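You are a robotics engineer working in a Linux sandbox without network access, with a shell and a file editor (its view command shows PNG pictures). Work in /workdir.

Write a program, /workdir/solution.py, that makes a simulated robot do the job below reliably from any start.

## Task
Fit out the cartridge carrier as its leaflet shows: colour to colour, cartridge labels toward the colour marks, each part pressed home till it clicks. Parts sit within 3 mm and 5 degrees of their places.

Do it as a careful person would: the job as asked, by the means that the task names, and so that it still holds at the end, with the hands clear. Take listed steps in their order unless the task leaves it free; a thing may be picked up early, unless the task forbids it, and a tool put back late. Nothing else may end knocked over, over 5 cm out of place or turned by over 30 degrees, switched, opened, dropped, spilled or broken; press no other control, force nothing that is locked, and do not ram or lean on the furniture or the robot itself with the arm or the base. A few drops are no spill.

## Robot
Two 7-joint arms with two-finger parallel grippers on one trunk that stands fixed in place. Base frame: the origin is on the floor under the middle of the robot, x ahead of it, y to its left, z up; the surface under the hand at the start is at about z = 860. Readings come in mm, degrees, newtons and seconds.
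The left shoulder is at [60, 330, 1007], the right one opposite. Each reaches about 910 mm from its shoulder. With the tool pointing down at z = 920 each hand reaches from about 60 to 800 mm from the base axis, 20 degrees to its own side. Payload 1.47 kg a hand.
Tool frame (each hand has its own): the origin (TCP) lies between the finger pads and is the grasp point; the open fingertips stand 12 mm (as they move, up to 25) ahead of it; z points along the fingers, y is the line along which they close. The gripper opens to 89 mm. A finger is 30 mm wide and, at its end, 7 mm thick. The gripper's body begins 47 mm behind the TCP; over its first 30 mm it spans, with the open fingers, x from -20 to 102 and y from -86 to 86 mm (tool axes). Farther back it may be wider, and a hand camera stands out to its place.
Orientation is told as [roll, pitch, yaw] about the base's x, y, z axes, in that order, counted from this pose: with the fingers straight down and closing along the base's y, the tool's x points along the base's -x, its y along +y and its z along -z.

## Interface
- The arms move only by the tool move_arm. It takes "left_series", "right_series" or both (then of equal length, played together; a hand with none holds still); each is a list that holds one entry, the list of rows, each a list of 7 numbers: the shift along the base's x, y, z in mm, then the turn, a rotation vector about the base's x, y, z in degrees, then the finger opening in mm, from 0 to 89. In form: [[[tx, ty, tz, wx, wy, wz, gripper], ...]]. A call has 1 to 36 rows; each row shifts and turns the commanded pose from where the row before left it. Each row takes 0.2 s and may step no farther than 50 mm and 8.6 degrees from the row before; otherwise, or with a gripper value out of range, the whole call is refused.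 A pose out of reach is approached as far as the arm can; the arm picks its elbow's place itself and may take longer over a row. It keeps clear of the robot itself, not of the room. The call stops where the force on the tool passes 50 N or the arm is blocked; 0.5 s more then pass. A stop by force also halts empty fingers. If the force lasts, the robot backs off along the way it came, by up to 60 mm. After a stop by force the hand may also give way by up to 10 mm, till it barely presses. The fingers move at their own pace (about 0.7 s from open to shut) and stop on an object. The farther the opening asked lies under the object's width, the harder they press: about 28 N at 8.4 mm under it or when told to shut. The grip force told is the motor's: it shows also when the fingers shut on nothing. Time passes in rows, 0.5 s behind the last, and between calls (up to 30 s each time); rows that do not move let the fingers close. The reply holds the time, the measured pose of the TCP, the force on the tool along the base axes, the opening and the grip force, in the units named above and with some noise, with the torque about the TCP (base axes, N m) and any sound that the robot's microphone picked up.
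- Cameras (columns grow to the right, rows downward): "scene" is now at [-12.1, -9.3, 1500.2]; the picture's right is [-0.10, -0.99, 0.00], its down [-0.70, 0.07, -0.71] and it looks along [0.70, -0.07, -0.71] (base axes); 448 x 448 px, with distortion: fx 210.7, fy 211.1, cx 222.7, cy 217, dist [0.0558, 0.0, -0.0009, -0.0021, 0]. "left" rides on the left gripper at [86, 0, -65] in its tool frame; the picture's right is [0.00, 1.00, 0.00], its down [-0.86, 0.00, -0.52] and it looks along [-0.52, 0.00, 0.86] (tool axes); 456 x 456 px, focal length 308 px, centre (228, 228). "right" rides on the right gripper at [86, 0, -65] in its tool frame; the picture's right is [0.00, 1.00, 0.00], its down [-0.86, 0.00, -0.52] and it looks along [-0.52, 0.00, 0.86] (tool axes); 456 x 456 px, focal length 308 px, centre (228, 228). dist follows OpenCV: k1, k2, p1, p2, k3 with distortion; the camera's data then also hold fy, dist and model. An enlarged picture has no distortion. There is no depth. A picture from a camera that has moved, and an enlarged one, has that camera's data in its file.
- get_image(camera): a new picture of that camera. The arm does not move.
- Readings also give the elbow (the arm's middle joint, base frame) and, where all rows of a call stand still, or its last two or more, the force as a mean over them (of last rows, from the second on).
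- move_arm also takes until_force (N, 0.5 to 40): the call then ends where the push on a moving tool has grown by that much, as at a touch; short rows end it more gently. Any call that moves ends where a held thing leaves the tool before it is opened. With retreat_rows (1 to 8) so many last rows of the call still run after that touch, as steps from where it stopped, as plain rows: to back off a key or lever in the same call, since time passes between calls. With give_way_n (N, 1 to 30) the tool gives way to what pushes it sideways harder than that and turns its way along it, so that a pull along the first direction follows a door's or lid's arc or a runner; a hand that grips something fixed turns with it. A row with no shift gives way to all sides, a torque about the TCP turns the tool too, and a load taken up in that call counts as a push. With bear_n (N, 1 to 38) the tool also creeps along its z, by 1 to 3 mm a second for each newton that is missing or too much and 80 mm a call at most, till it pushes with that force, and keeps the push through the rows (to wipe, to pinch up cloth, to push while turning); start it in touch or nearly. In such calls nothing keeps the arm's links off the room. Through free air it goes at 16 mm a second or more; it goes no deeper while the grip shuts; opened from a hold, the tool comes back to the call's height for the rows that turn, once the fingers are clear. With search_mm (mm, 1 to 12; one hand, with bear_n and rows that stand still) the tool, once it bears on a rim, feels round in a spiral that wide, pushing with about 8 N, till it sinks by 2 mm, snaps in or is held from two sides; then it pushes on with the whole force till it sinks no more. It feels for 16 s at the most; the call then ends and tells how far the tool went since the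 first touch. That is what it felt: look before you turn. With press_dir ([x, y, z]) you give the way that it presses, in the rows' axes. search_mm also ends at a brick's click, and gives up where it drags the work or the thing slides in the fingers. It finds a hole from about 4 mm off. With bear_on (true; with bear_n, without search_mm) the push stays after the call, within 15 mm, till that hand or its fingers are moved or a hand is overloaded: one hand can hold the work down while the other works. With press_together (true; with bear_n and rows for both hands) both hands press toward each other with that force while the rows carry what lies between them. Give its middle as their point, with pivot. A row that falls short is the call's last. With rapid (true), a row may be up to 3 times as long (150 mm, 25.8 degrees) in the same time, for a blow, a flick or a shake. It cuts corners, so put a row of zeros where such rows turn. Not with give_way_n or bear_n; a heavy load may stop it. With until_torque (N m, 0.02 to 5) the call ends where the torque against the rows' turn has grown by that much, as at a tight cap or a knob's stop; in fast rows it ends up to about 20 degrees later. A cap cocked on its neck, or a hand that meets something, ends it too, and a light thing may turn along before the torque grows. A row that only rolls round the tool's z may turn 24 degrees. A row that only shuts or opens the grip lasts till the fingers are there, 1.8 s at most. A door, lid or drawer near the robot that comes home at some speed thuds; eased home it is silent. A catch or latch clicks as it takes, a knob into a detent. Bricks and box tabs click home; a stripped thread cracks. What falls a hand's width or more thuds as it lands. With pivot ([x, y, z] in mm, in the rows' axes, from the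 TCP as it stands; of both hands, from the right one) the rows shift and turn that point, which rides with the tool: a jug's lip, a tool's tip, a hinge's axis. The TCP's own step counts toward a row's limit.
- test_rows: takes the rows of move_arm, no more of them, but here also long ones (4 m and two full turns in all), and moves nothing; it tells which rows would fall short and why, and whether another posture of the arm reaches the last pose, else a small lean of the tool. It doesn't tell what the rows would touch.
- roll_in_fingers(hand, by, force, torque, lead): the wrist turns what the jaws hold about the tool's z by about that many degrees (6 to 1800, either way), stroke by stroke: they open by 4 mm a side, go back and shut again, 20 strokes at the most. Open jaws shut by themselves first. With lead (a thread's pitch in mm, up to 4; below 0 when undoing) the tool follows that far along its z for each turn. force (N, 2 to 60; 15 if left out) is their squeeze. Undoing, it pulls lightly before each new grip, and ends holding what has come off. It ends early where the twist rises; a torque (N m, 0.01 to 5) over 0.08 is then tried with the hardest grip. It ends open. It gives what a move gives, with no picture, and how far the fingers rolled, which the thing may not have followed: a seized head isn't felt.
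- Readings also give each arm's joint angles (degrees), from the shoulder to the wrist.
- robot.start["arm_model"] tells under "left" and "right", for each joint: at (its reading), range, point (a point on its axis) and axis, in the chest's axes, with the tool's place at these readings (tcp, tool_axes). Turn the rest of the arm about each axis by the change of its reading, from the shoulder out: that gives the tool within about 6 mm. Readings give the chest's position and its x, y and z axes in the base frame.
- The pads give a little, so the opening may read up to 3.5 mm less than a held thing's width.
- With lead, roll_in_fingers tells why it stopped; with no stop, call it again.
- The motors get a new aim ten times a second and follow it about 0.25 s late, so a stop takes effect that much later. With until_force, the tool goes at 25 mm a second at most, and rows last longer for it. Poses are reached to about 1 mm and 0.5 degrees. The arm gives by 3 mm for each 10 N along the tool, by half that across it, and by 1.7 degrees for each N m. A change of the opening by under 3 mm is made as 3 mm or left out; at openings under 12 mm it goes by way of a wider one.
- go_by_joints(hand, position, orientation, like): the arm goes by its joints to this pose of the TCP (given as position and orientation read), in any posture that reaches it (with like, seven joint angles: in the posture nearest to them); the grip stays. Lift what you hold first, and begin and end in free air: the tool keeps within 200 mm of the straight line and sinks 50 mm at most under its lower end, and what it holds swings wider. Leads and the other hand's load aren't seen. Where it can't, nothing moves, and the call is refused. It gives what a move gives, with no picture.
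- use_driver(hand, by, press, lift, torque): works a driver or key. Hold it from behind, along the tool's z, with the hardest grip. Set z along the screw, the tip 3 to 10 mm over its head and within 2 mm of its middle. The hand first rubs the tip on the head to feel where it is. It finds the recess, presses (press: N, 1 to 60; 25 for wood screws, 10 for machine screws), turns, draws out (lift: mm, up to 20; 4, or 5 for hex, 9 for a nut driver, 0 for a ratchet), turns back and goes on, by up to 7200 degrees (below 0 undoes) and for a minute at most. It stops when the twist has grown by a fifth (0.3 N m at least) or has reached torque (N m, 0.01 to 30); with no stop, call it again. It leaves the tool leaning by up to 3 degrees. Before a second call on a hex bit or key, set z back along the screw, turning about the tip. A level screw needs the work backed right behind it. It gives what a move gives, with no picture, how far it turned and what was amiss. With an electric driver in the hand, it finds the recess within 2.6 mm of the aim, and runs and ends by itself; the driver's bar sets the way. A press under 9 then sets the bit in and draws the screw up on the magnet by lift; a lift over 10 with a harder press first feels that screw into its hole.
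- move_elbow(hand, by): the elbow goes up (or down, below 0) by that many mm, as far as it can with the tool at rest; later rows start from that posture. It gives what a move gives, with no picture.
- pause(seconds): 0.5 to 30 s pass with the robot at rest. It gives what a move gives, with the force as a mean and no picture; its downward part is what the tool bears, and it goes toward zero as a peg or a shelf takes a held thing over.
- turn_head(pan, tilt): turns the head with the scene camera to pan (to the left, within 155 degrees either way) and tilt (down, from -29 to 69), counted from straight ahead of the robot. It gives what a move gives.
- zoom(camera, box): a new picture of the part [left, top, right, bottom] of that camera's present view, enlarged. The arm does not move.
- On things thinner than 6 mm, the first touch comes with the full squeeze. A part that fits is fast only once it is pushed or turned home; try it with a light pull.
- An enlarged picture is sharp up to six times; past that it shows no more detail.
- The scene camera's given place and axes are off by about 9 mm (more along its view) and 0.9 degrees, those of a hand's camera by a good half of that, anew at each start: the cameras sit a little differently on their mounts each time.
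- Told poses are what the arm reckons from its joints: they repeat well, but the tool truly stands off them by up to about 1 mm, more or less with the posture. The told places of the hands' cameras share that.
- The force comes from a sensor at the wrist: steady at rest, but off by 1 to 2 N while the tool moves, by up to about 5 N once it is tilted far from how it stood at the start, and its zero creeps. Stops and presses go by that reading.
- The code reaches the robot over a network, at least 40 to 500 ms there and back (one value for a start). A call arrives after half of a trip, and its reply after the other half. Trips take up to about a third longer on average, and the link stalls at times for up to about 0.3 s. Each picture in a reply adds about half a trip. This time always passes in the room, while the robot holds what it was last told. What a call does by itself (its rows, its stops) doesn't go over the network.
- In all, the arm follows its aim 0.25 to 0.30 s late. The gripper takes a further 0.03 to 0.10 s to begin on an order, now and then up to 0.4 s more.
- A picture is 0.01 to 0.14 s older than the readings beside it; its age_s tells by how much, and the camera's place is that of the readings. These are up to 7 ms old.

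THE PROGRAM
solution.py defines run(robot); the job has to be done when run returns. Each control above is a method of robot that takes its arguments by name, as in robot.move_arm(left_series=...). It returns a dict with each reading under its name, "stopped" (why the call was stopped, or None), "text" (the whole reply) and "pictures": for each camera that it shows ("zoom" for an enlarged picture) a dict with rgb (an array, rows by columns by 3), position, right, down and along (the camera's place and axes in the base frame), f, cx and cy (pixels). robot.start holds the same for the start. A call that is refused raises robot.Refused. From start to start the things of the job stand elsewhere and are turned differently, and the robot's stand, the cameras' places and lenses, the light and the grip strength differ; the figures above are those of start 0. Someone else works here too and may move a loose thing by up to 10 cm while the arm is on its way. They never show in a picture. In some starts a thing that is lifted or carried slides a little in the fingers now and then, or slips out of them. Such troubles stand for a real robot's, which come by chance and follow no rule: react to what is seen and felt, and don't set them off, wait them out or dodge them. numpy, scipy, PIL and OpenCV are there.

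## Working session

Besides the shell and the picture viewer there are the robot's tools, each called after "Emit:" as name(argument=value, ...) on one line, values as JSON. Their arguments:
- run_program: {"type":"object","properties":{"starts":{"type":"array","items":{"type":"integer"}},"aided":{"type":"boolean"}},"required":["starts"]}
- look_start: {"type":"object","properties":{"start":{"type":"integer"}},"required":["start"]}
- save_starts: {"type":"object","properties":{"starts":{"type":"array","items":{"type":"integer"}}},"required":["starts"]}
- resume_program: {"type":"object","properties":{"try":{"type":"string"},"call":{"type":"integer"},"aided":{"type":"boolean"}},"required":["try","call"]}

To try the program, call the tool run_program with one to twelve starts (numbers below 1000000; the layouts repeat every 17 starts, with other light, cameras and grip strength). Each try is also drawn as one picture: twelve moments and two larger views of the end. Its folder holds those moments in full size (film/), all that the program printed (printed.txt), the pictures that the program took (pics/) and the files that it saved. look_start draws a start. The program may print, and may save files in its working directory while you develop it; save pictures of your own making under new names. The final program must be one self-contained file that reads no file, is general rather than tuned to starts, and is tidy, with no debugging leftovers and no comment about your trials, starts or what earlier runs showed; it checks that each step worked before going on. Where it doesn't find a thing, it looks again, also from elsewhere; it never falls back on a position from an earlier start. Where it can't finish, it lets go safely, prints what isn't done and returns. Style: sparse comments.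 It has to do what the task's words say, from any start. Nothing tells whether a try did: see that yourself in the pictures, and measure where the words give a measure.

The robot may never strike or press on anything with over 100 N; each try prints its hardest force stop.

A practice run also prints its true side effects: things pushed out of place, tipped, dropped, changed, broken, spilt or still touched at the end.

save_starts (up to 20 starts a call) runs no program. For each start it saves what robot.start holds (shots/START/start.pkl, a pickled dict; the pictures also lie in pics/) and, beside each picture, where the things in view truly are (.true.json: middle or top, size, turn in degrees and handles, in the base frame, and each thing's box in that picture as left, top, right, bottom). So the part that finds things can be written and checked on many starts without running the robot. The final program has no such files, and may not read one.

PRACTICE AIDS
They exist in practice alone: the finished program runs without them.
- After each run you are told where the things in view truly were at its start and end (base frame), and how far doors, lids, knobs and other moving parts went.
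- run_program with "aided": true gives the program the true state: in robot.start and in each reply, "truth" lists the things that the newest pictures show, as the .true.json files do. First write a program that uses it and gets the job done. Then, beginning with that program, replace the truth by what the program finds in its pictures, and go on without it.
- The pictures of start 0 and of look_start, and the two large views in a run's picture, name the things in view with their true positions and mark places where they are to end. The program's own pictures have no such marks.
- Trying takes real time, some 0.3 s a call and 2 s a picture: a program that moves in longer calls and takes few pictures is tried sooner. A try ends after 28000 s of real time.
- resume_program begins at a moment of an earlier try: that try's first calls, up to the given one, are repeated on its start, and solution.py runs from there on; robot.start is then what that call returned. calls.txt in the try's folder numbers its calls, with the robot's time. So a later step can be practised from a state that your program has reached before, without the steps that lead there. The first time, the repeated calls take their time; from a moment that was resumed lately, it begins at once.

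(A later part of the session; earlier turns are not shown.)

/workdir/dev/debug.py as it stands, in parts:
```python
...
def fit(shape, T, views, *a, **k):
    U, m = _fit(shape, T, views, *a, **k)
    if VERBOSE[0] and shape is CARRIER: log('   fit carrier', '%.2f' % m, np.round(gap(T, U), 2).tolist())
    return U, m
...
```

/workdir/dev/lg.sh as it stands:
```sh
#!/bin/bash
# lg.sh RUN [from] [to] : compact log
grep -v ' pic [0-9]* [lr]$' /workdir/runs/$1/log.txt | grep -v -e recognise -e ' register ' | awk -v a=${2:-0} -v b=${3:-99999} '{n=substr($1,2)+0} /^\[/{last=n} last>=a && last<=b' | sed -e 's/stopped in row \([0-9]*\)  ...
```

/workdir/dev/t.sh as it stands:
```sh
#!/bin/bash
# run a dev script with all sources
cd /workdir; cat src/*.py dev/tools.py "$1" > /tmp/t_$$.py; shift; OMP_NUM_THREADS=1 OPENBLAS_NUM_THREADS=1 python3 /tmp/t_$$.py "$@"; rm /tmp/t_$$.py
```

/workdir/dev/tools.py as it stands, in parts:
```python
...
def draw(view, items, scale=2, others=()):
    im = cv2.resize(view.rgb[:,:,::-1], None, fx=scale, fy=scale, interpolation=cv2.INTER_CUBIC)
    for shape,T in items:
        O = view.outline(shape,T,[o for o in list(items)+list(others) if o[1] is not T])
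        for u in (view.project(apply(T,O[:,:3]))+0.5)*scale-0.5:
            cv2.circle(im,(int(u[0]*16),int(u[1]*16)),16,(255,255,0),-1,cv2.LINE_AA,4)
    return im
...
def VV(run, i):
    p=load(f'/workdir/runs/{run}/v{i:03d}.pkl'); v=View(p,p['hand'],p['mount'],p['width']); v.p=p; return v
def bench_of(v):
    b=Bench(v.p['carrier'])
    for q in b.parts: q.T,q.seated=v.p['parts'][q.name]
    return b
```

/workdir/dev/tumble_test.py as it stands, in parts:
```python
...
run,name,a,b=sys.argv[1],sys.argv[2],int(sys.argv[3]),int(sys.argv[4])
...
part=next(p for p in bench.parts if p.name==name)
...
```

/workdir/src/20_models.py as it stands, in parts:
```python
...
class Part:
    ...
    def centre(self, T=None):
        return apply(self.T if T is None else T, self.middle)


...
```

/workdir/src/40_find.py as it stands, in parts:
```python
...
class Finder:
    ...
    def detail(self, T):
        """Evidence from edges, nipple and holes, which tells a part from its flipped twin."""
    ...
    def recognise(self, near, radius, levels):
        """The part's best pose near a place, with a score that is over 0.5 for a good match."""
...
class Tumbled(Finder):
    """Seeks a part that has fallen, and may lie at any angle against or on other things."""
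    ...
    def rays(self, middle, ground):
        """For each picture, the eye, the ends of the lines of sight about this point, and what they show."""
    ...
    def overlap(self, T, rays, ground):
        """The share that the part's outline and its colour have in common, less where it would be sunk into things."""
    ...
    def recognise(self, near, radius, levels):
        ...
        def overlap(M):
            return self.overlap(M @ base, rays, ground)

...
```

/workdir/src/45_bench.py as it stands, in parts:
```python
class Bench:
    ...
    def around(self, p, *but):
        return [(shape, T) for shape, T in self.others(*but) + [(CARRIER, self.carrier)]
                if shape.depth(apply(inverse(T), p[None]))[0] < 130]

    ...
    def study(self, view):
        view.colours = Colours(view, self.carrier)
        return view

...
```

```bash
cd /workdir; cat src/40_find.py
```

```text
# ---------------------------------------------------------------- finding the parts

MAT_TINT, TABLE_TINT = np.float32([-0.267, -0.163]), np.float32([0.07, -0.13])
HUES = {'pink': (332, 26, 0.35), 'blue': (210, 22, 0.35), 'yellow': (60, 17, 0.42), 'amber': (40, 10, 0.42),
        'orange': (14, 14, 0.45)}


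def off_board(P):
    """How far points, in the carrier's axes, lie outside the board."""
    return (np.abs(P[..., :2] - BOARD) - BOARD_SIZE).max(-1)


def apart(tints, tint):
    return np.hypot(tints[..., 0] - tint[0], tints[..., 1] - tint[1])


def blot(mask, view, shape, T, value=0):
    for hull in shape.hulls:
        P = apply(T, hull)
        if ((P - view.T[:3, 3]) @ view.T[:3, 2]).min() > 5:
            cv2.fillConvexPoly(mask, cv2.convexHull(np.int32(view.project(P) * 4)), value, shift=2)
    return mask


class Colours:
    """A picture with its colour cast and shading taken out, by way of the mat and the table."""

    def __init__(self, view, carrier):
        size = view.rgb.shape[:2]
        uv = np.stack(np.meshgrid(np.arange(0, size[1], 2), np.arange(0, size[0], 2)), -1) + 0.5
        spots = [apply(inverse(carrier), view.on_plane(uv, carrier[2, 3] + z)) for z in (TABLE_TOP, 3.5)]
        low, high = (cv2.resize(np.float32(off_board(P)), size[::-1]) for P in spots)
        mat, table = np.maximum(low, high) < -5, np.minimum(low, high) > 1.5
        self.rim = ~(mat | table)
        self.carrier, self.shown = carrier, cv2.resize(np.uint8(spots[0][..., 0] < 235), size[::-1])
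        self.open = self.shown.copy()
        for shape, T in ((fingers(view.opening), view.tool), (CARRIER, carrier), (NEST, carrier)):
            blot(self.open, view, shape, T)
        log = np.log(view.img + 8)
        tint = log[..., ::2] - log[..., 1:2]
        off = tint - np.where(mat[..., None], MAT_TINT, TABLE_TINT)
        cast = np.zeros(2, np.float32)
        for limit in (0.3, 0.15, 0.08):
            ground = (self.open > 0) & ~self.rim & (apart(off, cast) < limit) & (view.img[..., 1] > 20)
            if ground.sum() > 300:
                cast = np.median(off[ground][::7], 0)
        tint -= cast
        spread = 20 * view.scale(view.on_plane(np.array(size[::-1]) / 2, carrier[2, 3])) / 8
        lit = np.dstack([view.img[..., 1] / np.where(mat, 1, 1.33), np.ones(size)]) * (ground[..., None] + 1e-4)
        lit = cv2.GaussianBlur(cv2.resize(lit, None, fx=1 / 8, fy=1 / 8, interpolation=cv2.INTER_AREA), (0, 0), spread)
        self.tone = np.float32(view.img[..., 1] / cv2.resize(lit[..., 0] / lit[..., 1] + 1, size[::-1]))
        self.hsv = cv2.cvtColor(np.float32(view.img / np.exp([cast[0], 0, cast[1]])), cv2.COLOR_RGB2HSV)
        plain = apart(tint, (0, 0))
        like_ground = np.minimum(apart(tint, MAT_TINT), apart(tint, TABLE_TINT) + 0.1 * (high < -20))
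        self.neutral = np.minimum((like_ground - plain) / 0.09, (0.22 - plain) / 0.06)
        self.neutral[view.img.min(2) > 235] = 1
        self.cloth = (tint[..., 0] < -0.25) & (np.abs(tint[..., 1] + 0.08) < 0.22) & (np.minimum(low, high) > 8)
        self.glare = (self.tone > 1.55) & (self.hsv[..., 1] < 0.45)
        self.maps = {}

    def like(self, colour):
        """From 1 where the picture has this colour to -1 where it has not."""
        if colour not in self.maps:
            h, s, v = np.moveaxis(self.hsv, 2, 0)
            dark = np.minimum((0.55 - self.tone) / 0.15, (0.3 * v + 8 - s * v) / 4)
            if colour in HUES:
                hue, width, least = HUES[colour]
                least = least * np.clip(1.5 - 0.45 * self.tone, 0.55, 1)
                m = np.minimum((width - np.abs((h - hue + 180) % 360 - 180)) / 3, (s - least) / 0.08)
                m = np.minimum(m, (v - 12) / 10)
            else:
                dim = np.minimum(dark, 0.7) if colour == 'black' else np.minimum((0.7 - self.tone) / 0.15, 0)
                m = np.maximum(self.neutral, dim)
            if colour == 'white':
                bright = np.minimum((self.tone - 1.5) / 0.25, np.maximum(self.neutral + 0.7, self.tone - 1.9))
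                m = np.maximum(bright, np.minimum(np.maximum(m, 1.6 - 2 * self.tone), 0.15))
            self.maps[colour] = np.int8(np.clip(m, -1, 1) * 100)
        return self.maps[colour] * np.float32(0.01)

    def known(self, colour, view, others):
        """Where the picture can tell whether there is a loose thing of this colour."""
        mask = self.open * (~self.rim if colour in ('black', 'grey') else True)
        for shape, T in others:
            blot(mask, view, shape, T)
        mask = cv2.erode(mask, np.ones((3, 3), np.uint8)).astype(np.float32)
        return mask * ~(self.glare & (self.like(colour) < 0)) if colour in HUES else mask

    def anywhere(self, colour, view, others):
        """Known and like for the whole of a part, also where it lies before things that look different."""
        dark, pale = colour in ('black', 'amber'), colour in ('grey', 'white')
        alike = [None, colour] + ['black', 'amber', 'grey'] * (dark or pale) + ['white'] * pale
        mask, like = self.shown * (~self.rim if dark or pale else True), self.like(colour)
        for shape, T in [(fingers(view.opening), view.tool), (CARRIER, self.carrier), (NEST, self.carrier), *others]:
            if shape.colour in alike:
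                blot(mask, view, shape, T)
        if dark:
            black = np.where(self.open, self.like('black'), np.clip((0.5 - self.tone) / 0.15, -1, 1))
            like = black if colour == 'black' else np.maximum(like, black)
        mask = cv2.erode(mask, np.ones((3, 3), np.uint8)).astype(np.float32)
        return mask, like * mask


def stencil(hulls, half, ring):
    """Weights that sum a colour inside an outline and in a ring round it."""
    fine = np.zeros((6 * half + 3,) * 2, np.uint8)
    for uv in hulls:
        cv2.fillConvexPoly(fine, cv2.convexHull(np.int32(((uv + half) * 3 + 1) * 4)), 255, shift=2)
    inside = cv2.resize(fine, (2 * half + 1,) * 2, interpolation=cv2.INTER_AREA).astype(np.float32)
    around = cv2.dilate(inside, cv2.getStructuringElement(cv2.MORPH_ELLIPSE, (2 * ring + 1,) * 2)) - inside
    return inside / max(inside.sum(), 1), around / max(around.sum(), 1)


def sight_board(view, height):
    """How well the green board shows in the head camera's picture, and its pose."""
    res, half = 6, 62
    grid = square(np.arange(-50, 1250, res), np.arange(-800, 800, res), height)
    uv = view.project(grid)
    tint = sample(np.log(view.img[..., ::2] + 8) - np.log(view.img[..., 1:2] + 8), uv)
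    table = np.median(tint[view.within(uv) & (norm(grid - [480, 0, height]) < 420) & (grid[..., 0] > 240)], 0)
    green = np.clip(2 - apart(tint - table, MAT_TINT - TABLE_TINT) / 0.1, 0, 1) * view.within(uv)
    found = []
    for yaw in range(-90, 90, 2):
        corners = np.where(CORNERS[::2, :2], 1, -1) * BOARD_SIZE @ turn(Z, yaw)[:2, :2].T
        inside, around = stencil([corners / res], half, 4)
        _, score, _, at = cv2.minMaxLoc(cv2.matchTemplate(np.float32(green), inside - around, cv2.TM_CCORR))
        found.append((score, frame(turn(Z, yaw), grid[at[1] + half, at[0] + half])))
    return max(found, key=first)


class Finder:
    """Seeks one part in a few pictures, among the other things that are known to be there."""

    def __init__(self, part, views, others):
        self.part, self.views, self.others = part, views, others
        self.known = [v.colours.known(part.colour, v, others) for v in views]
        self.like = [v.colours.like(part.colour) * k for v, k in zip(views, self.known)]

    def glimpses(self, level):
        """Places and radii of the patches of colour that may be the part, the likeliest first."""
        a, b, c = np.sort(self.part.size)
        usual, found = b * c * (0.75 if self.part.kind == 'connector' else 1.1), []
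        for v, like in zip(self.views, self.like):
            mask = cv2.morphologyEx(np.uint8(like > 0.25), cv2.MORPH_OPEN, np.ones((3, 3), np.uint8))
            _, _, stats, centres = cv2.connectedComponentsWithStats(mask)
            for (_, _, w, h, area), uv in zip(stats[1:], centres[1:]):
                p = v.on_plane(uv, level + a / 2)
                k = v.scale(p)
                if 0.12 < area / k ** 2 / usual < 9 and k > 0.4:
                    found.append((abs(np.log(area / k ** 2 / usual)), p, np.clip(max(w, h) / k / 2, 0.5 * c, 70)))
        places = []
        for _, p, radius in sorted(found, key=lambda t: t[0]):
            if all(norm(p - q) > 0.7 * r for q, r in places):
                places.append((p, radius))
        return places[:8]

    def match(self, near, radius, levels):
        """Resting poses whose outlines best cover the part's colour within radius of near."""
        part = self.part
        res = 0.8 if part.small else 1.6
        reach, half = int(radius / res), int((0.62 * norm(part.size) + 5) / res)
        steps = np.arange(-reach - half, reach + half + 1) * res
        grid = square(steps)
        pitch = 3 if part.kind == 'bar' else 15 if part.small else 10
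        found = []
        for level, rest in [(z, R) for z in levels for R in part.rests]:
            origin = np.r_[near[:2], level - ((part.shape.corners - part.middle) @ rest[2]).min()]
            patches, weight = [], 0.25
            for v, known, like in zip(self.views, self.known, self.like):
                uv = v.project(origin + grid)
                k, m = (sample(img, uv) * v.within(uv) for img in (known, like))
                patches.append((v.T[:3, 3] - origin, m, np.maximum(m, 0)))
                weight = weight + np.abs(cv2.blur(k, (half, half))[half:-half, half:-half]) ** 0.5
            for yaw in range(0, 180 if part.kind != 'connector' else 360 if rest[2, 2] < 0.9 else 1, pitch):
                R = turn(Z, yaw) @ rest
                solids = [(h - part.middle) @ R.T for h in part.face.hulls]
                total = 0
                for eye, m, positive in patches:
                    flat = [(eye[:2] + (P - eye)[:, :2] * eye[2] / (eye[2] - P[:, 2:])) / res for P in solids]
                    inside, around = stencil(flat, half, 3)
                    total = total + (cv2.matchTemplate(m, inside, cv2.TM_CCORR)
                                     - cv2.matchTemplate(positive, around, cv2.TM_CCORR))
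                _, score, _, at = cv2.minMaxLoc(total / weight)
                found.append((score, frame(R, origin + np.r_[(np.array(at) - reach) * res, 0] - R @ part.middle)))
        return sorted(found, key=first, reverse=True)

    def cover(self, T):
        """How well the part's colour fills its outline at this pose and keeps within it."""
        part, total, weight, tones = self.part, 0.0, 0.25, []
        for v, known, like in zip(self.views, self.known, self.like):
            inside = blot(np.zeros(known.shape, np.uint8), v, part.face, T, 1)
            ring = 2 * int((2.4 if part.small else 4.8) * v.scale(T[:3, 3]) + 0.5) + 1
            around, inside = cv2.dilate(inside, np.ones((ring, ring), np.uint8)) > inside, inside > 0
            if inside.any() and around.any():
                share, seen = v.within(v.project(apply(T, part.face.corners))).mean(), known[inside].mean()
                total += share * (like[inside].mean() - np.maximum(like[around], 0).mean())
                weight += share * seen ** 0.5
                if share * seen > 0.3:
                    tones.append(np.percentile(v.colours.tone[inside & (known > 0)], 65))
        # Black and grey differ in brightness, judged where they glare least.
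        wrong = {'black': 1, 'grey': -1}.get(part.colour, 0) * np.log(min(tones, default=0.78) / 0.78)
        return total / weight - (np.clip(wrong + 0.15, 0, 0.6) if part.colour in ('black', 'grey') else 0)

    def detail(self, T):
        """Evidence from edges, nipple and holes, which tells a part from its flipped twin."""
        part, total = self.part, 0.0
        for v in self.views:
            O = v.outline(part.shape, T, self.others)
            if len(O):
                total += (edge_rows(v, O, T, 0.7)[2] - 0.3).sum() / len(part.shape.edges) * 2
            if part.kind == 'cartridge':
                P = apply(T, [[NIPPLE, 0, z] for z in (47, 49, 51)])
                P += 3.6 * unit(v.T[:3, 3] - P)
                uv = v.project(P[v.clear(P, [(part.face, T), *self.others])])[:, None]
                if len(uv):
                    pale = np.minimum(sample(v.colours.like('grey'), uv), sample(v.colours.tone, uv) * 2 - 2)
                    total += 0.05 * (pale.clip(-1, 1) + sample(v.colours.like('white'), uv)).sum()
            if part.kind == 'head':
                P = apply(T, square([-8, 8], [-15, 0, 15], 16.2).reshape(-1, 3))
                uv = v.project(P[v.clear(P, [(part.shape, T), *self.others])])[:, None]
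                if len(uv):
                    total += 0.02 * sample(v.colours.like('amber'), uv).sum()
            if part.kind == 'bar':
                P = part.centre(T) + 6 * Z + np.outer([-67, 67], T[:3, 1])
                uv = v.project(P[v.clear(P, self.others)])[:, None]
                if len(uv):
                    total += 0.2 * (0.6 - sample(v.colours.like('white'), uv)).sum() * np.sign(abs(T[2, 2]) - 0.7)
        return total / len(self.views)

    def snap(self, T):
        """The pose slid and turned on the ground to where its edges show best."""
        part, middle, tries = self.part, self.part.centre(T), []
        reach = 2 if part.small else 5
        slides = square(np.linspace(-reach, reach, 9)).reshape(-1, 3)
        seen = [(v, O[::len(O) // 120 + 1], k, v.softened(0.5 * k)) for v in self.views
                for O, k in [(v.outline(part.shape, T, self.others), v.scale(middle) * reach / 5)] if len(O) > 8]
        for yaw in np.linspace(-1, 1, 11) * min(500 / part.size.max(), 15):
            U = frame(turn(Z, yaw), middle - turn(Z, yaw) @ middle) @ T
            edges = [np.minimum(norm(contrast(v, img, O, U, slides, 0.8 * k)) / 0.4, 1).mean(1) for v, O, k, img in seen]
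            score = sum(edges) / len(self.views) - norm(slides) / reach / 30 - abs(yaw) / 500
            tries.append((score.max(), shifted(U, slides[score.argmax()])))
        return max(tries, key=first)[1]

    def settle(self, T):
        part, paired, T = self.part, len(self.views) > 1, self.snap(T)
        sigma = [3, 3, 2, 4, 4, 6] if paired else [3, 3, 0.3, 1, 1, 6]
        T = fit(part.shape, T, self.views, sigma, self.others, (2.5, 2.5, 1.5, 1.5, 0.8, 0.8))[0]
        twins = [T @ frame(R, part.middle - R @ part.middle) for R in part.flips]
        detail, T = max(((self.detail(U), U) for U in twins), key=first)
        T = fit(part.shape, T, self.views, sigma, self.others, (1, 1, 0.6, 0.5))[0]
        return self.cover(T) + 0.8 * detail, T

    def recognise(self, near, radius, levels):
        """The part's best pose near a place, with a score that is over 0.5 for a good match."""
        part, guesses = self.part, []
        for score, T in self.match(near, radius, levels):
            along = (T[:3, :3] * np.array([U[:3, :3] for _, U in guesses]).reshape(-1, 3, 3)).sum(1)
            alike = along[:, 2] > 0.85 if part.kind == 'connector' else np.abs(along).min(1) > 0.9
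            alike = [a and norm(part.centre(T) - part.centre(U)) < 8 for a, (_, U) in zip(alike, guesses)]
            if score > 0.1 and len(guesses) < 4 and not any(alike) and (not guesses or score > guesses[0][0] - 0.2):
                guesses.append((score, T))
        return max((self.settle(T) for _, T in guesses), key=first, default=(-1.0, None))


class Tumbled(Finder):
    """Seeks a part that has fallen, and may lie at any angle against or on other things."""

    def __init__(self, part, views, others):
        self.part, self.views, self.others = part, views, others
        self.known, self.like = zip(*[v.colours.anywhere(part.colour, v, others) for v in views])

    def cross_sight(self, near, radius, ground):
        """The point that has the part's colour in all the pictures."""
        steps = np.arange(-radius, radius, 3)
        grid = np.stack([square(near[0] + steps, near[1] + steps, ground + z) for z in range(5, 90, 3)]).reshape(-1, len(steps), 3)
        votes = 1 - norm(grid - near) / 500
        for v, known, like in zip(self.views, self.known, self.like):
            blur = np.median(self.part.size) / 3 * v.scale(near)
            votes *= sample(cv2.GaussianBlur(np.maximum(like, 0) + 0.2 - 0.15 * known, (0, 0), blur), v.project(grid))
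        return grid.reshape(-1, 3)[votes.argmax()]

    def rays(self, middle, ground):
        """For each picture, the eye, the ends of the lines of sight about this point, and what they show."""
        radius, bundles = norm(self.part.size) / 2 + 8, []
        grid = square(np.linspace(-radius, radius, 70 if self.part.kind == 'bar' else 30)).reshape(-1, 3)
        for v, like in zip(self.views, self.like):
            uv = v.project(middle + grid[norm(grid) < radius] @ v.T[:3, :3].T)
            m = sample(like, uv[:, None])[:, 0] * v.within(uv)
            uv, z = uv[m != 0], np.full((np.count_nonzero(m), 1), ground)
            for step in (50, 25, 12, 6, 3, 1.5):
                z = z + step * ~v.clear(v.on_plane(uv, z + step), self.others)[:, None]
            bundles.append((v.T[:3, 3], v.on_plane(uv, z), m[m != 0]))
        return bundles

    def overlap(self, T, rays, ground):
        """The share that the part's outline and its colour have in common, less where it would be sunk into things."""
        back, shape, common, either = inverse(T), self.part.shape, 0, 5
        for eye, ends, m in rays:
            inside = shape.hides(apply(back, eye), apply(back, ends))
            common, either = common + m[inside & (m > 0)].sum(), either + np.abs(m[inside | (m > 0)]).sum()
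        P = apply(T, shape.skin[::len(shape.skin) // 30])
        sunk = min([P[:, 2].min() - ground] + [s.depth(apply(inverse(U), P)).min() for s, U in self.others if s.pale])
        return common / either + min(sunk + 1, 0) / 20

    def recognise(self, near, radius, levels):
        part, ground, random = self.part, min(levels), np.random.default_rng(0)
        middle, base = self.cross_sight(near, radius + 30, ground), frame(None, -part.middle)
        rays, found = self.rays(middle, ground), []

        def overlap(M):
            return self.overlap(M @ base, rays, ground)

        guesses = [frame(R, middle) for R in Rotation.random(300, random).as_matrix()]
        for M in sorted(guesses, key=overlap, reverse=True)[:6]:
            for spread in np.geomspace(1, 0.1, 24):
                steps = random.normal(size=(12, 6)) * spread * np.repeat([part.size.max() ** 0.5 * 0.6, 12], 3)
                M = max([M] + [nudged(M, x) for x in steps * (random.random((12, 6)) < 0.6)], key=overlap)
            T = fit(part.shape, M @ base, self.views, [2, 2, 2, 6, 6, 6], self.others, (2, 2, 1.5, 1.5, 1, 0.8))[0]
            for R in HALF_TURNS:
                U = T @ frame(R, part.middle - R @ part.middle)
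                found.append((self.overlap(U, rays, ground) + 0.8 * self.detail(U), U))
        return max(found, key=first)
```

```bash
cd /workdir; cat > dev/show.py <<'P'
run=sys.argv[1]; ims=[]
for i in map(int,sys.argv[2:]):
    v=VV(run,i); im=v.rgb[:,:,::-1].copy(); cv2.putText(im,str(i),(5,20),0,0.6,(0,255,255),2); ims.append(cv2.resize(im,(400,400),interpolation=cv2.INTER_AREA))
while len(ims)%3: ims.append(ims[0]*0)
cv2.imwrite('/workdir/m.png',np.vstack([np.hstack(ims[i:i+3]) for i in range(0,len(ims),3)]))
P
dev/t.sh dev/show.py 020_start33 22 25 26 27 32 33
```

```text
(no output)
```

View /workdir/m.png

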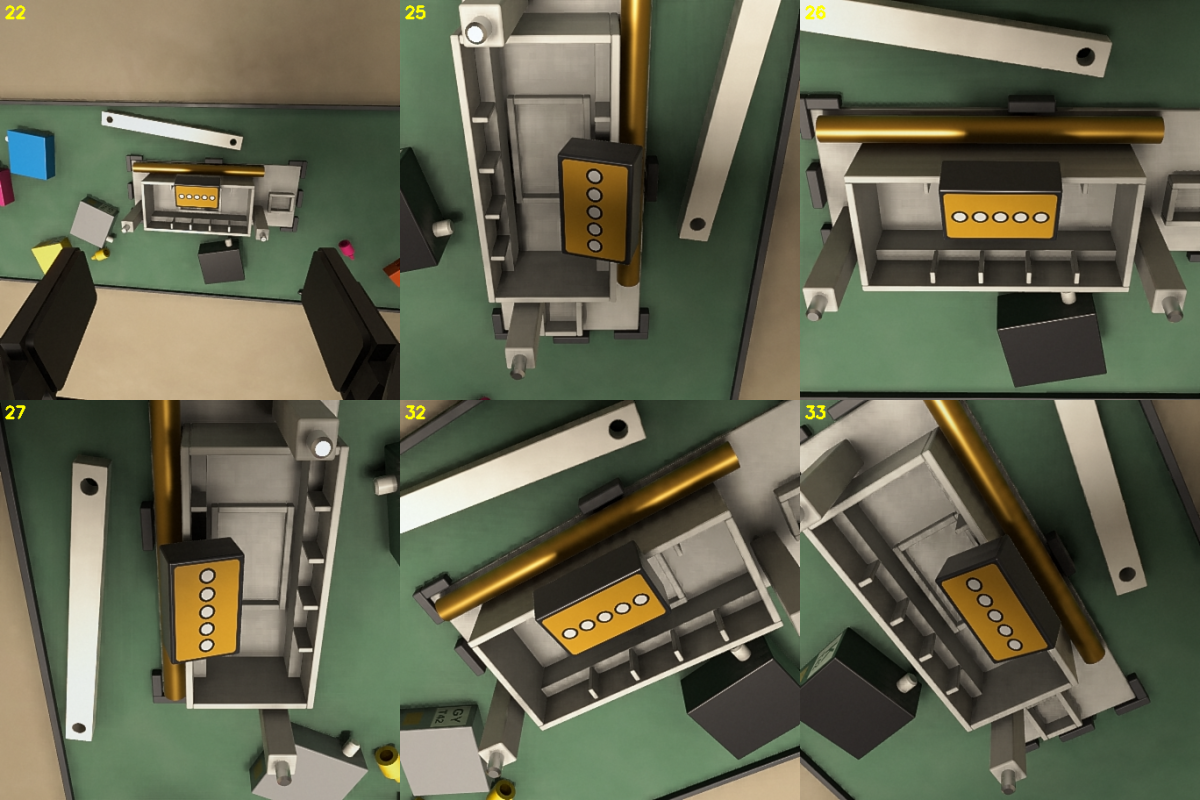

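```bash
cd /workdir; cat dev/tumble_test.py; cat > dev/tt2.py <<'P'
run='020_start33'
for a in (25,32,39,46,53,60):
    vs=[VV(run,i) for i in range(a,a+3)]; b=bench_of(vs[0]); part=b.parts[0]; vs=[b.study(v) for v in vs]
    p=part.centre(); f=Tumbled(part,vs,b.around(p,part)); rays=f.rays(p,866.)
    T=fit(part.shape,part.T,vs,[2,2,2,6,6,6],f.others,(2,2,1.5,1.5,1,0.8))[0]
    s,U=f.recognise(p,0,[866.])
    print(a,'prior',part.centre(T),'%.0f'%np.degrees(np.arccos(T[2,2])),'ov %.2f det %.2f'%(f.overlap(T,rays,866.),f.detail(T)),'| found',part.centre(U),'%.0f'%np.degrees(np.arccos(U[2,2])),'ov %.2f det %.2f'%(f.overlap(U,rays,866.),f.detail(U)))
    if a==25:
        ims=[np.vstack([draw(v,[(part.shape,T)],1),cv2.cvtColor(np.uint8(127+127*l),cv2.COLOR_GRAY2BGR)]) for v,l in zip(vs,f.like)]; cv2.imwrite('/workdir/m.png',np.hstack(ims))
P
dev/t.sh dev/tt2.py
```

```text
# tumble_test.py RUN name first last : standard and tumbled finder on these views
run,name,a,b=sys.argv[1],sys.argv[2],int(sys.argv[3]),int(sys.argv[4])
vs=[VV(run,i) for i in range(a,b+1)]
bench=bench_of(vs[-1]); [bench.study(v) for v in vs]
part=next(p for p in bench.parts if p.name==name)
tr=[t for v in vs for t in ((v.p['truth'].get('things') if isinstance(v.p['truth'],dict) else v.p['truth']) or []) if t['name']==tname(part)]
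p=np.array(tr[-1]['centre'],float); print('true',p,tr[-1].get('tilt'),'was',part.T is not None and part.centre())
ims=[]
for F in (Finder,Tumbled):
    t=time.time(); f=F(part,vs,bench.around(p,part)); s,T=f.recognise(p+[4,-3,0],20 if F is Finder else 0,bench.levels(p,12))
    if T is None: print('none'); continue
    print(F.__name__,'%.2f'%s,'detail %.2f'%f.detail(T),p-apply(T,Z*part.size[2]/2),'tilt %.0f'%np.degrees(np.arccos(T[2,2])),'%.1fs'%(time.time()-t))
for v,like,known in zip(vs,f.like,f.known):
    k=v.scale(p); r=int(max(part.size.max()*0.8,30)*k); x,y=np.int32(v.project(p))
    crop=lambda a,s=1: cv2.resize(cv2.copyMakeBorder(a,r*s,r*s,r*s,r*s,0)[max(y,0)*s:(y+2*r)*s,max(x,0)*s:(x+2*r)*s],(260,260))
    ims.append(np.vstack([crop(draw(v,[(part.shape,T)],2,bench.around(p,part)),2), crop(np.dstack([np.uint8(127+127*like)]*2+[np.uint8(known*(127+127*like))]))]))
mont(ims,'m.png',len(ims),1)
25 prior [587.96 -52.01 912.44] 17 ov 0.62 det 0.34 | found [588.39 -52.75 915.59] 159 ov 0.63 det -0.07
32 prior [587.86 -51.95 912.25] 16 ov 0.52 det 0.38 | found [592.35 -47.83 931.07] 137 ov 0.62 det -0.08
39 prior [584.89 -51.15 904.34] 110 ov 0.38 det -0.01 | found [589.28 -49.59 924.26] 149 ov 0.64 det -0.09
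46 prior [587.58 -52.14 912.29] 17 ov 0.52 det 0.47 | found [589.92 -48.45 929.91] 148 ov 0.60 det -0.10
53 prior [588.75 -52.02 916.3 ] 154 ov 0.63 det -0.08 | found [587.8  -52.6  913.98] 176 ov 0.63 det -0.02
60 prior [587.86 -52.09 912.27] 16 ov 0.52 det 0.36 | found [592.73 -48.28 930.81] 137 ov 0.61 det -0.08
```

View /workdir/m.png

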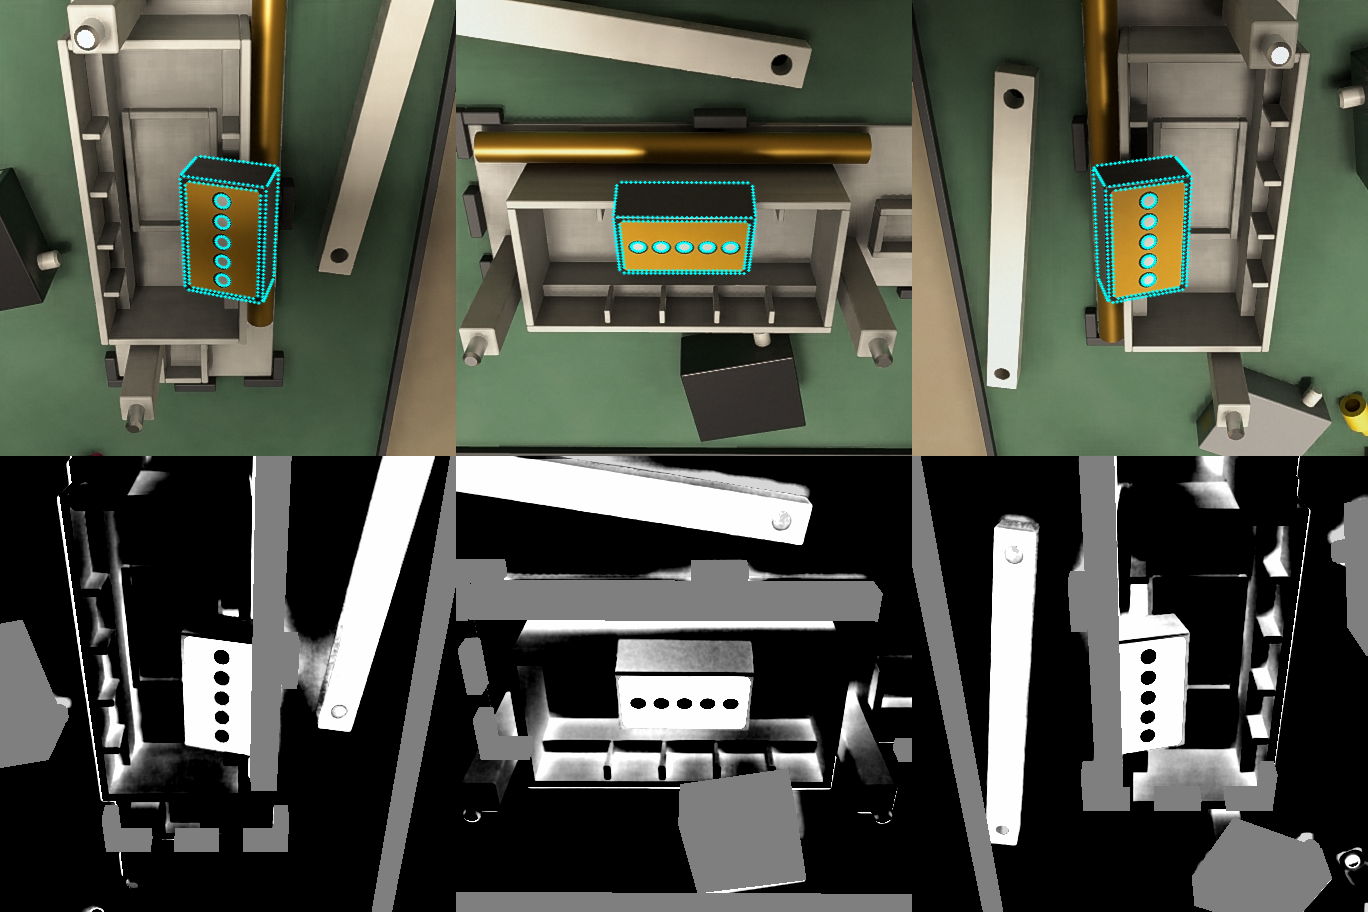

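```bash
cd /workdir; W=150 dev/lg.sh 020_start33 215 2000 | grep -E "TROUBLE|SLIP|INJECT|GIVEN|PRESS.*False|\] (pick|shove)|inspect" | grep -v "slipped out\|injected" | awk '{n=substr($1,2)+0} n<900' | cut -c1-140 | head -75
```

```text
[219 732] inspect orange sensor True pic 83 [ 535.7 -322.2 877.9] [0.0, 0.0, 1.0] true-est [-0.7 0.2 0.1] tilt 0/0
[219 732] pick <fit orange sensor right w16 o30 at [ 535.7 -322.2 902.5] lean 0 yaw 151>
[243 776] inspect black cartridge True pic 88 [486.1 -79.3 878.9] [1.0, 0.2, 0.0] true-est [-0. 0.4 0.1] tilt 90/90
[243 776] pick <shift black cartridge right w50 o64 at [481.5 -80.3 894.1] lean 12 yaw -167>
[262 825] inspect black cartridge True pic 92 [ 605.9 -259.7 878.9] [0.7, -0.7, 0.0] true-est [-0.6 -0.3 0.1] tilt 90/90
[262 825] pick <stand black cartridge right w50 o64 at [ 615.1 -269.7 894.3] lean 25 yaw 133>
[281 872] inspect black cartridge True pic 96 [ 536.9 -289.4 887.9] [-0.0, 0.0, 1.0] true-est [0.1 0.4 0.1] tilt 0/0
[281 872] pick <fit black cartridge right w50 o64 at [ 540.4 -283.3 914.6] lean 0 yaw -120>
[291 893] INJECT black cartridge [-21.5 56.8 113.1]
[303 922] inspect black cartridge True pic 102 [486.3 -70.8 878.9] [-0.8, 0.6, -0.0] true-est [-0.1 0.3 0.1] tilt 90/90
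[303 922] pick <stand black cartridge right w50 o64 at [475.6 -62.4 894.3] lean 25 yaw -39>
[312 948] SLIP black cartridge stand part at [472. -48.1 929.2] tool y [0.39, -0.58, 0.71] z [0.41, -0.58, -0.7] secs since grip 6.9
[325 980] inspect black cartridge True pic 108 [494.2 -68.5 878.9] [0.4, 0.9, 0.0] true-est [0.3 0.7 0.1] tilt 90/90
[325 980] pick <shift black cartridge left w44 o58 at [498.1 -70. 894.9] lean 12 yaw 159>
[348 1038] inspect black cartridge True pic 112 [468.3 -18.8 878.9] [0.3, 0.9, 0.0] true-est [-1.7 0.1 0.1] tilt 90/90
[348 1038] pick <stand black cartridge right w50 o64 at [473. -6.1 900.3] lean 25 yaw -110>
[371 1098] inspect black cartridge True pic 116 [ 377.4 -110.2 881.9] [0.0, 0.0, 1.0] true-est [0.6 0.2 0.1] tilt 0/0
[371 1098] pick <fit black cartridge right w50 o64 at [ 371.3 -106.7 908.6] lean 0 yaw -30>
[397 1153] inspect grey cartridge True pic 121 [528. 82.3 874.9] [-0.4, -0.9, -0.0] true-est [-0.3 0.3 0.1] tilt 90/90
[397 1153] pick <shift grey cartridge right w50 o64 at [530.1 86.9 890.1] lean 0 yaw -115>
[416 1200] inspect grey cartridge True pic 125 [375.9 39.3 868.9] [-1.0, -0.1, -0.0] true-est [0.1 0. 0.1] tilt 90/90
[416 1200] pick <stand grey cartridge right w50 o64 at [362.4 38.2 888.3] lean 25 yaw 5>
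[435 1246] inspect grey cartridge True pic 129 [ 376.6 -110.2 881.9] [-0.0, 0.0, 1.0] true-est [0.4 0.2 0.1] tilt 0/0
[435 1246] pick <fit grey cartridge right w50 o64 at [ 382.6 -113.8 908.6] lean 0 yaw 150>
[444 1262] SLIP grey cartridge fit part at [566.1 -32.2 974.6] tool y [-1.0, 0.0, 0.0] z [-0.0, -0.01, -1.0] secs since grip 4.4
[458 1301] inspect grey cartridge True pic 136 [489.1 -55.5 890.9] [-1.0, -0.1, -0.0] true-est [-0.1 -0.3 0.1] tilt 90/90
[458 1301] pick <stand grey cartridge left w18 o32 at [474.5 -56.3 918.6] lean 25 yaw 3>
[479 1368] inspect grey cartridge True pic 140 [466.8 -20.3 887.9] [0.0, 0.0, 1.0] true-est [-0.8 -0.7 0.1] tilt 0/0
[479 1368] pick <fit grey cartridge right w50 o64 at [460.7 -16.9 914.6] lean 0 yaw -29>
[505 1424] PRESS grey cartridge False off goal [-0.2 -3.3 2.9 4.3 -0. 0.4]
[512 1437] PRESS grey cartridge False off goal [-0.4 -4.5 2.3 6. -0.2 0.5]
[529 1470] inspect blue cartridge True pic 147 [613.2 147.4 874.9] [0.2, 1.0, 0.0] true-est [-0.9 -0.3 0.1] tilt 90/90
[529 1470] pick <stand blue cartridge left w50 o64 at [615.5 160.8 894.3] lean 25 yaw -99>
[548 1512] inspect blue cartridge True pic 151 [468.9 -19.4 887.9] [-0.0, -0.0, 1.0] true-est [-0.9 -0.6 0.1] tilt 0/0
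[548 1512] pick <fit blue cartridge right w50 o64 at [465.6 -25.5 914.6] lean 0 yaw 61>
[575 1570] inspect pink cartridge True pic 156 [572.6 215.3 874.9] [1.0, -0.1, 0.0] true-est [-0.6 0. 0.1] tilt 90/90
[575 1570] pick <stand pink cartridge left w50 o64 at [586.2 214.1 900.3] lean 25 yaw 175>
[594 1614] inspect pink cartridge True pic 160 [468.5 -19.2 887.9] [-0.0, -0.0, 1.0] true-est [-1.5 0.2 0.1] tilt 0/0
[594 1614] pick <fit pink cartridge right w50 o64 at [465.1 -25.3 914.6] lean 0 yaw 61>
[605 1640] INJECT pink cartridge [-26.6 -10.7 107.6]
[622 1687] inspect pink cartridge True pic 167 [563.2 -93. 919. ] [0.7, -0.2, 0.7] true-est [ 0.1 -0.1 0.2] tilt 47/46
[622 1687] pick <shift pink cartridge right w18 o32 at [ 577.3 -100.8 957. ] lean 19 yaw -179>
[627 1716] TROUBLE in pick something is in the way of the fingers
[641 1757] inspect pink cartridge True pic 174 [562.9 -91.9 916.1] [0.7, 0.1, -0.7] true-est [ 0.2 -3.6 8.6] tilt 49/133
[641 1757] pick <shift pink cartridge right w18 o27 at [ 576. -103.1 959.2] lean 24 yaw 168>
[646 1782] TROUBLE in pick something is in the way of the fingers
[660 1824] inspect pink cartridge True pic 181 [562.7 -92.5 919.3] [0.6, -0.4, 0.6] true-est [-0.2 0.2 0.2] tilt 50/50
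[660 1824] shove pink cartridge
[660 1824] TROUBLE in choose_shove there is no way to take it
[673 1872] inspect pink cartridge True pic 187 [562.9 -92.5 919.4] [0.6, -0.4, 0.6] true-est [-0.4 0.3 -0. ] tilt 50/50
[673 1872] shove pink cartridge
[673 1872] TROUBLE in choose_shove there is no way to take it
[686 1922] inspect pink cartridge True pic 193 [562.7 -92.5 919.1] [0.6, -0.4, 0.6] true-est [-0.2 0.2 0.3] tilt 50/50
[686 1922] shove pink cartridge
[686 1922] TROUBLE in choose_shove there is no way to take it
[699 1976] inspect pink cartridge True pic 199 [563. -92.4 919.7] [0.6, -0.4, 0.6] true-est [-0.5 0.1 -0.3] tilt 50/50
[699 1976] shove pink cartridge
[699 1976] TROUBLE in choose_shove there is no way to take it
[712 2034] inspect pink cartridge True pic 205 [562.9 -92.5 919.4] [0.6, -0.4, 0.7] true-est [-0.4 0.2 -0. ] tilt 50/49
[712 2034] shove pink cartridge
[712 2034] TROUBLE in choose_shove there is no way to take it
[712 2034] GIVEN UP pink cartridge there is no way to take it
[718 2068] inspect yellow cartridge True pic 207 [470.8 143.2 874.9] [0.3, -1.0, -0.0] true-est [-0.8 -0.3 0.1] tilt 90/90
[718 2068] pick <stand yellow cartridge left w50 o64 at [474.4 130.1 894.3] lean 25 yaw 106>
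[737 2118] inspect yellow cartridge True pic 211 [377.2 100.7 881.9] [0.0, 0.0, 1.0] true-est [-1.2 -0.7 0.1] tilt 0/0
[737 2118] pick <fit yellow cartridge right w50 o64 at [383.3 104.3 908.6] lean 0 yaw -149>
[747 2143] SLIP yellow cartridge fit part at [447.5 -36.1 917.9] tool y [-0.47, -0.88, 0.0] z [0.0, -0.0, -1.0] secs since grip 4.9
[760 2168] inspect yellow cartridge True pic 216 [390.3 11.6 868.9] [-1.0, 0.0, -0.0] true-est [-0.3 0.2 0.1] tilt 90/90
[760 2168] pick <stand yellow cartridge right w50 o64 at [376.7 12.3 888.3] lean 25 yaw -3>
[779 2219] inspect yellow cartridge True pic 220 [ 377.4 -111.2 881.9] [0.0, -0.0, 1.0] true-est [-0.4 0.2 0.1] tilt 0/0
[779 2219] pick <fit yellow cartridge right w50 o64 at [ 383.4 -114.7 908.6] lean 0 yaw 150>
[791 2240] TROUBLE in travel the arm falls short
[805 2268] inspect yellow cartridge True pic 224 [ 377.3 -109.9 881.9] [-0.0, 0.0, 1.0] true-est [-0.3 -0.1 0.1] tilt 0/0
[805 2268] pick <fit yellow cartridge right w50 o64 at [ 384.3 -109.8 908.6] lean 0 yaw -180>
[817 2292] TROUBLE in travel the arm falls short
```

```bash
cd /workdir; W=170 dev/lg.sh 020_start33 186 218 | grep -E "inspect|PRESS|GIVEN|TROUBLE|pick|weigh" | head; W=170 dev/lg.sh 020_start33 488 522 | cut -c1-160 | head -42;  W=260 dev/lg.sh 020_start33 622 627 | tail -6; dev/t.sh dev/show.py 020_start33 142 143 165 166 168 175
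```

```text
[193 663] inspect amber head True pic 76 [591.1 -51.8 921.3] [0.0, 0.5, -0.9] true-est [-3.1 -0.2 -8.3] tilt 16/153
[193 663] pick <shift amber head right w28 o42 at [592.3 -52.1 944. ] lean 3 yaw -100>
[195 678] TROUBLE in pick it is not where it was
[195 678] GIVEN UP amber head it is not where it was
[200 689] inspect orange sensor True pic 79 [ 484.8 -289.7 873.9] [0.7, -0.7, 0.0] true-est [0.2 0.7 0.1] tilt 90/90
[200 689] pick <stand orange sensor right w20 o34 at [ 495. -299.4 896.5] lean 25 yaw 136>
[488 1391] insert <fit grey cartridge right w50 o64 at [460.7 -16.9 914.6] lean 0 yaw -29>
[489 1400] move r {} [568.4 -41.3 999.2] F [-0.1 0.7 -1.4] w 49.9 g 27.9 | 
[490 1401] move r {} [568.8 -41.2 990.4] F [ 0.3 0.5 -1. ] w 49.9 g 28.2 | 
[491 1403] move r {} [ 568. -41.4 1050. ] F [ 0. 0.8 -1.5] w 49.9 g 27.9 | 
[492 1404] by_joints right [ 566.5 -39.8 1049.1]
[493 1405] move r {} [566.8 -40.5 992. ] F [ 0.1 0.2 -1.3] w 49.9 g 28.1 | 
[494 1405] held pic 142 0.54 [0.6 0.2 0.7] [ 0. 0.2 -0.1] true-est [ 0.2 0.7 -0.5] tilt 0/0
[495 1405] fit carrier 0.51 [0.06, -0.23, 0.42, -0.02, -0.13, -0.06]
[496 1407] move r {} [566.8 -39.6 991.8] F [ 0. 0. -1.1] w 49.9 g 27.7 | 
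[497 1409] move r uf6 [566.3 -39.7 959.4] F [ 0.3 0.7 -1.3] w 49.9 g 27.4 | 
[498 1410] weigh -1.4
[499 1412] move r uf3 [566.4 -39.3 949.2] F [ 0.1 0.6 -0.5] w 49.9 g 27.6 | TOUCH
[500 1414] move r {'bear_n': 8, 'press_dir': [0, 0, -1], 'give_way_n': 2} [566.1 -39.3 941.3] F [0.6 0.3 4.1] w 49.9 g 28.4 | 
[501 1415] move r uf1 [566.1 -39.2 941. ] F [ 0.8 0.9 -0.4] w 49.9 g 27.9 | TOUCH
[502 1418] move r {'bear_n': 23, 'press_dir': [0, 0, -1], 'give_way_n': 2} [566.5 -40.2 938.6] F [-0.1 -0.5 22.6] w 49.9 g 27.9 | 
[503 1420] move r uf1 [566.3 -40.3 939.5] F [-0.4 -0.1 0.5] w 49.9 g 28.3 | TOUCH
[504 1423] move r {'bear_n': 28, 'press_dir': [0, 0, -1], 'give_way_n': 2} [566.6 -42.5 937.8] F [-0.3 -1.5 26.4] w 49.9 g 27.7 | 
[505 1424] move r uf1 [566.4 -42.8 938.1] F [-0.8 -0.3 1.1] w 49.9 g 28.1 | TOUCH
[505 1424] PRESS grey cartridge False off goal [-0.2 -3.3 2.9 4.3 -0. 0.4]
[506 1426] move r {} [566.7 -42.9 941.1] F [-0.6 -0.1 -3.4] w 49.9 g 27.8 | 
[507 1427] weigh -3.4
[508 1428] move r uf3 [566.3 -42.3 941. ] F [-0.4 0.6 -3.1] w 49.9 g 28.0 | TOUCH
[509 1431] move r {'bear_n': 23, 'press_dir': [0, 0, -1], 'give_way_n': 2} [566.6 -43.2 937.7] F [-1.9 -1.1 22. ] w 49.9 g 28.1 | 
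[510 1432] move r uf1 [566.4 -43.4 937.9] F [-1.3 -0.2 -0.2] w 49.9 g 27.8 | TOUCH
[511 1436] move r {'bear_n': 28, 'press_dir': [0, 0, -1], 'give_way_n': 2} [566.6 -43.6 937.2] F [-0.7 0.8 27.2] w 49.9 g 28.3 | 
[512 1437] move r uf1 [566.2 -44. 937.5] F [-1.6 -0.2 -0.3] w 49.9 g 28.0 | TOUCH
[512 1437] PRESS grey cartridge False off goal [-0.4 -4.5 2.3 6. -0.2 0.5]
[513 1438] move r {} [566.6 -44.1 992.6] F [ 0.3 0.8 -3.7] w 49.9 g 27.5 | 
[514 1440] move r {} [567. -39.2 992.9] F [-0.1 0.5 -3.5] w 49.9 g 28.3 | 
[515 1440] held pic 144 0.52 [-0.4 -0. -0.3] [-0.2 -0.3 0.2] true-est [-0.2 1. 0. ] tilt 1/0
[516 1440] fit carrier 0.04 [0.16, -0.22, -0.96, 0.01, -0.03, -0.68]
[517 1442] move r {} [567.4 -39.5 992.6] F [ 0.2 0.4 -3.7] w 49.9 g 27.7 | 
[518 1444] move r uf6 [566.8 -39.4 957.7] F [ 0. 0.2 -3.5] w 49.9 g 27.9 | 
[519 1445] weigh -3.3
[520 1447] move r uf3 [566.8 -39.5 947.1] F [ 0.2 1. -2.9] w 49.9 g 28.0 | TOUCH
[521 1450] move r {'bear_n': 23, 'press_dir': [0, 0, -1], 'give_way_n': 2} [564.9 -38.9 936.9] F [ 0.2 2.8 11.8] w 49.9 g 27.9 | heard: snap
[522 1452] move r uf1 [564.8 -39. 937.2] F [-0.1 0.6 -2.7] w 49.9 g 28.6 | TOUCH
[522 1452] PRESS grey cartridge True off goal [-2.2 0.7 3.7 0.6 -0.4 0.1]
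[622 1687] inspect pink cartridge True pic 167 [563.2 -93. 919. ] [0.7, -0.2, 0.7] true-est [ 0.1 -0.1 0.2] tilt 47/46
[622 1687] choose_place -> (T[ 605.7 -273.2 929.1] z[-0.12, 0.61, -0.78], [-0.3 0.4 0.1 1.5 0.6 1.5 -2. ], [ 606.8 -259.7 865.9])
[622 1687] pick <shift pink cartridge right w18 o32 at [ 577.3 -100.8 957. ] lean 19 yaw -179>
[627 1716] move r uf6 [ 579.8 -100.7 972.5] F [ 1.1 -0.7 1. ] w 31.6 g 0.1 | TOUCH
[627 1716] TROUBLE in pick something is in the way of the fingers
[627 1716] recover
```

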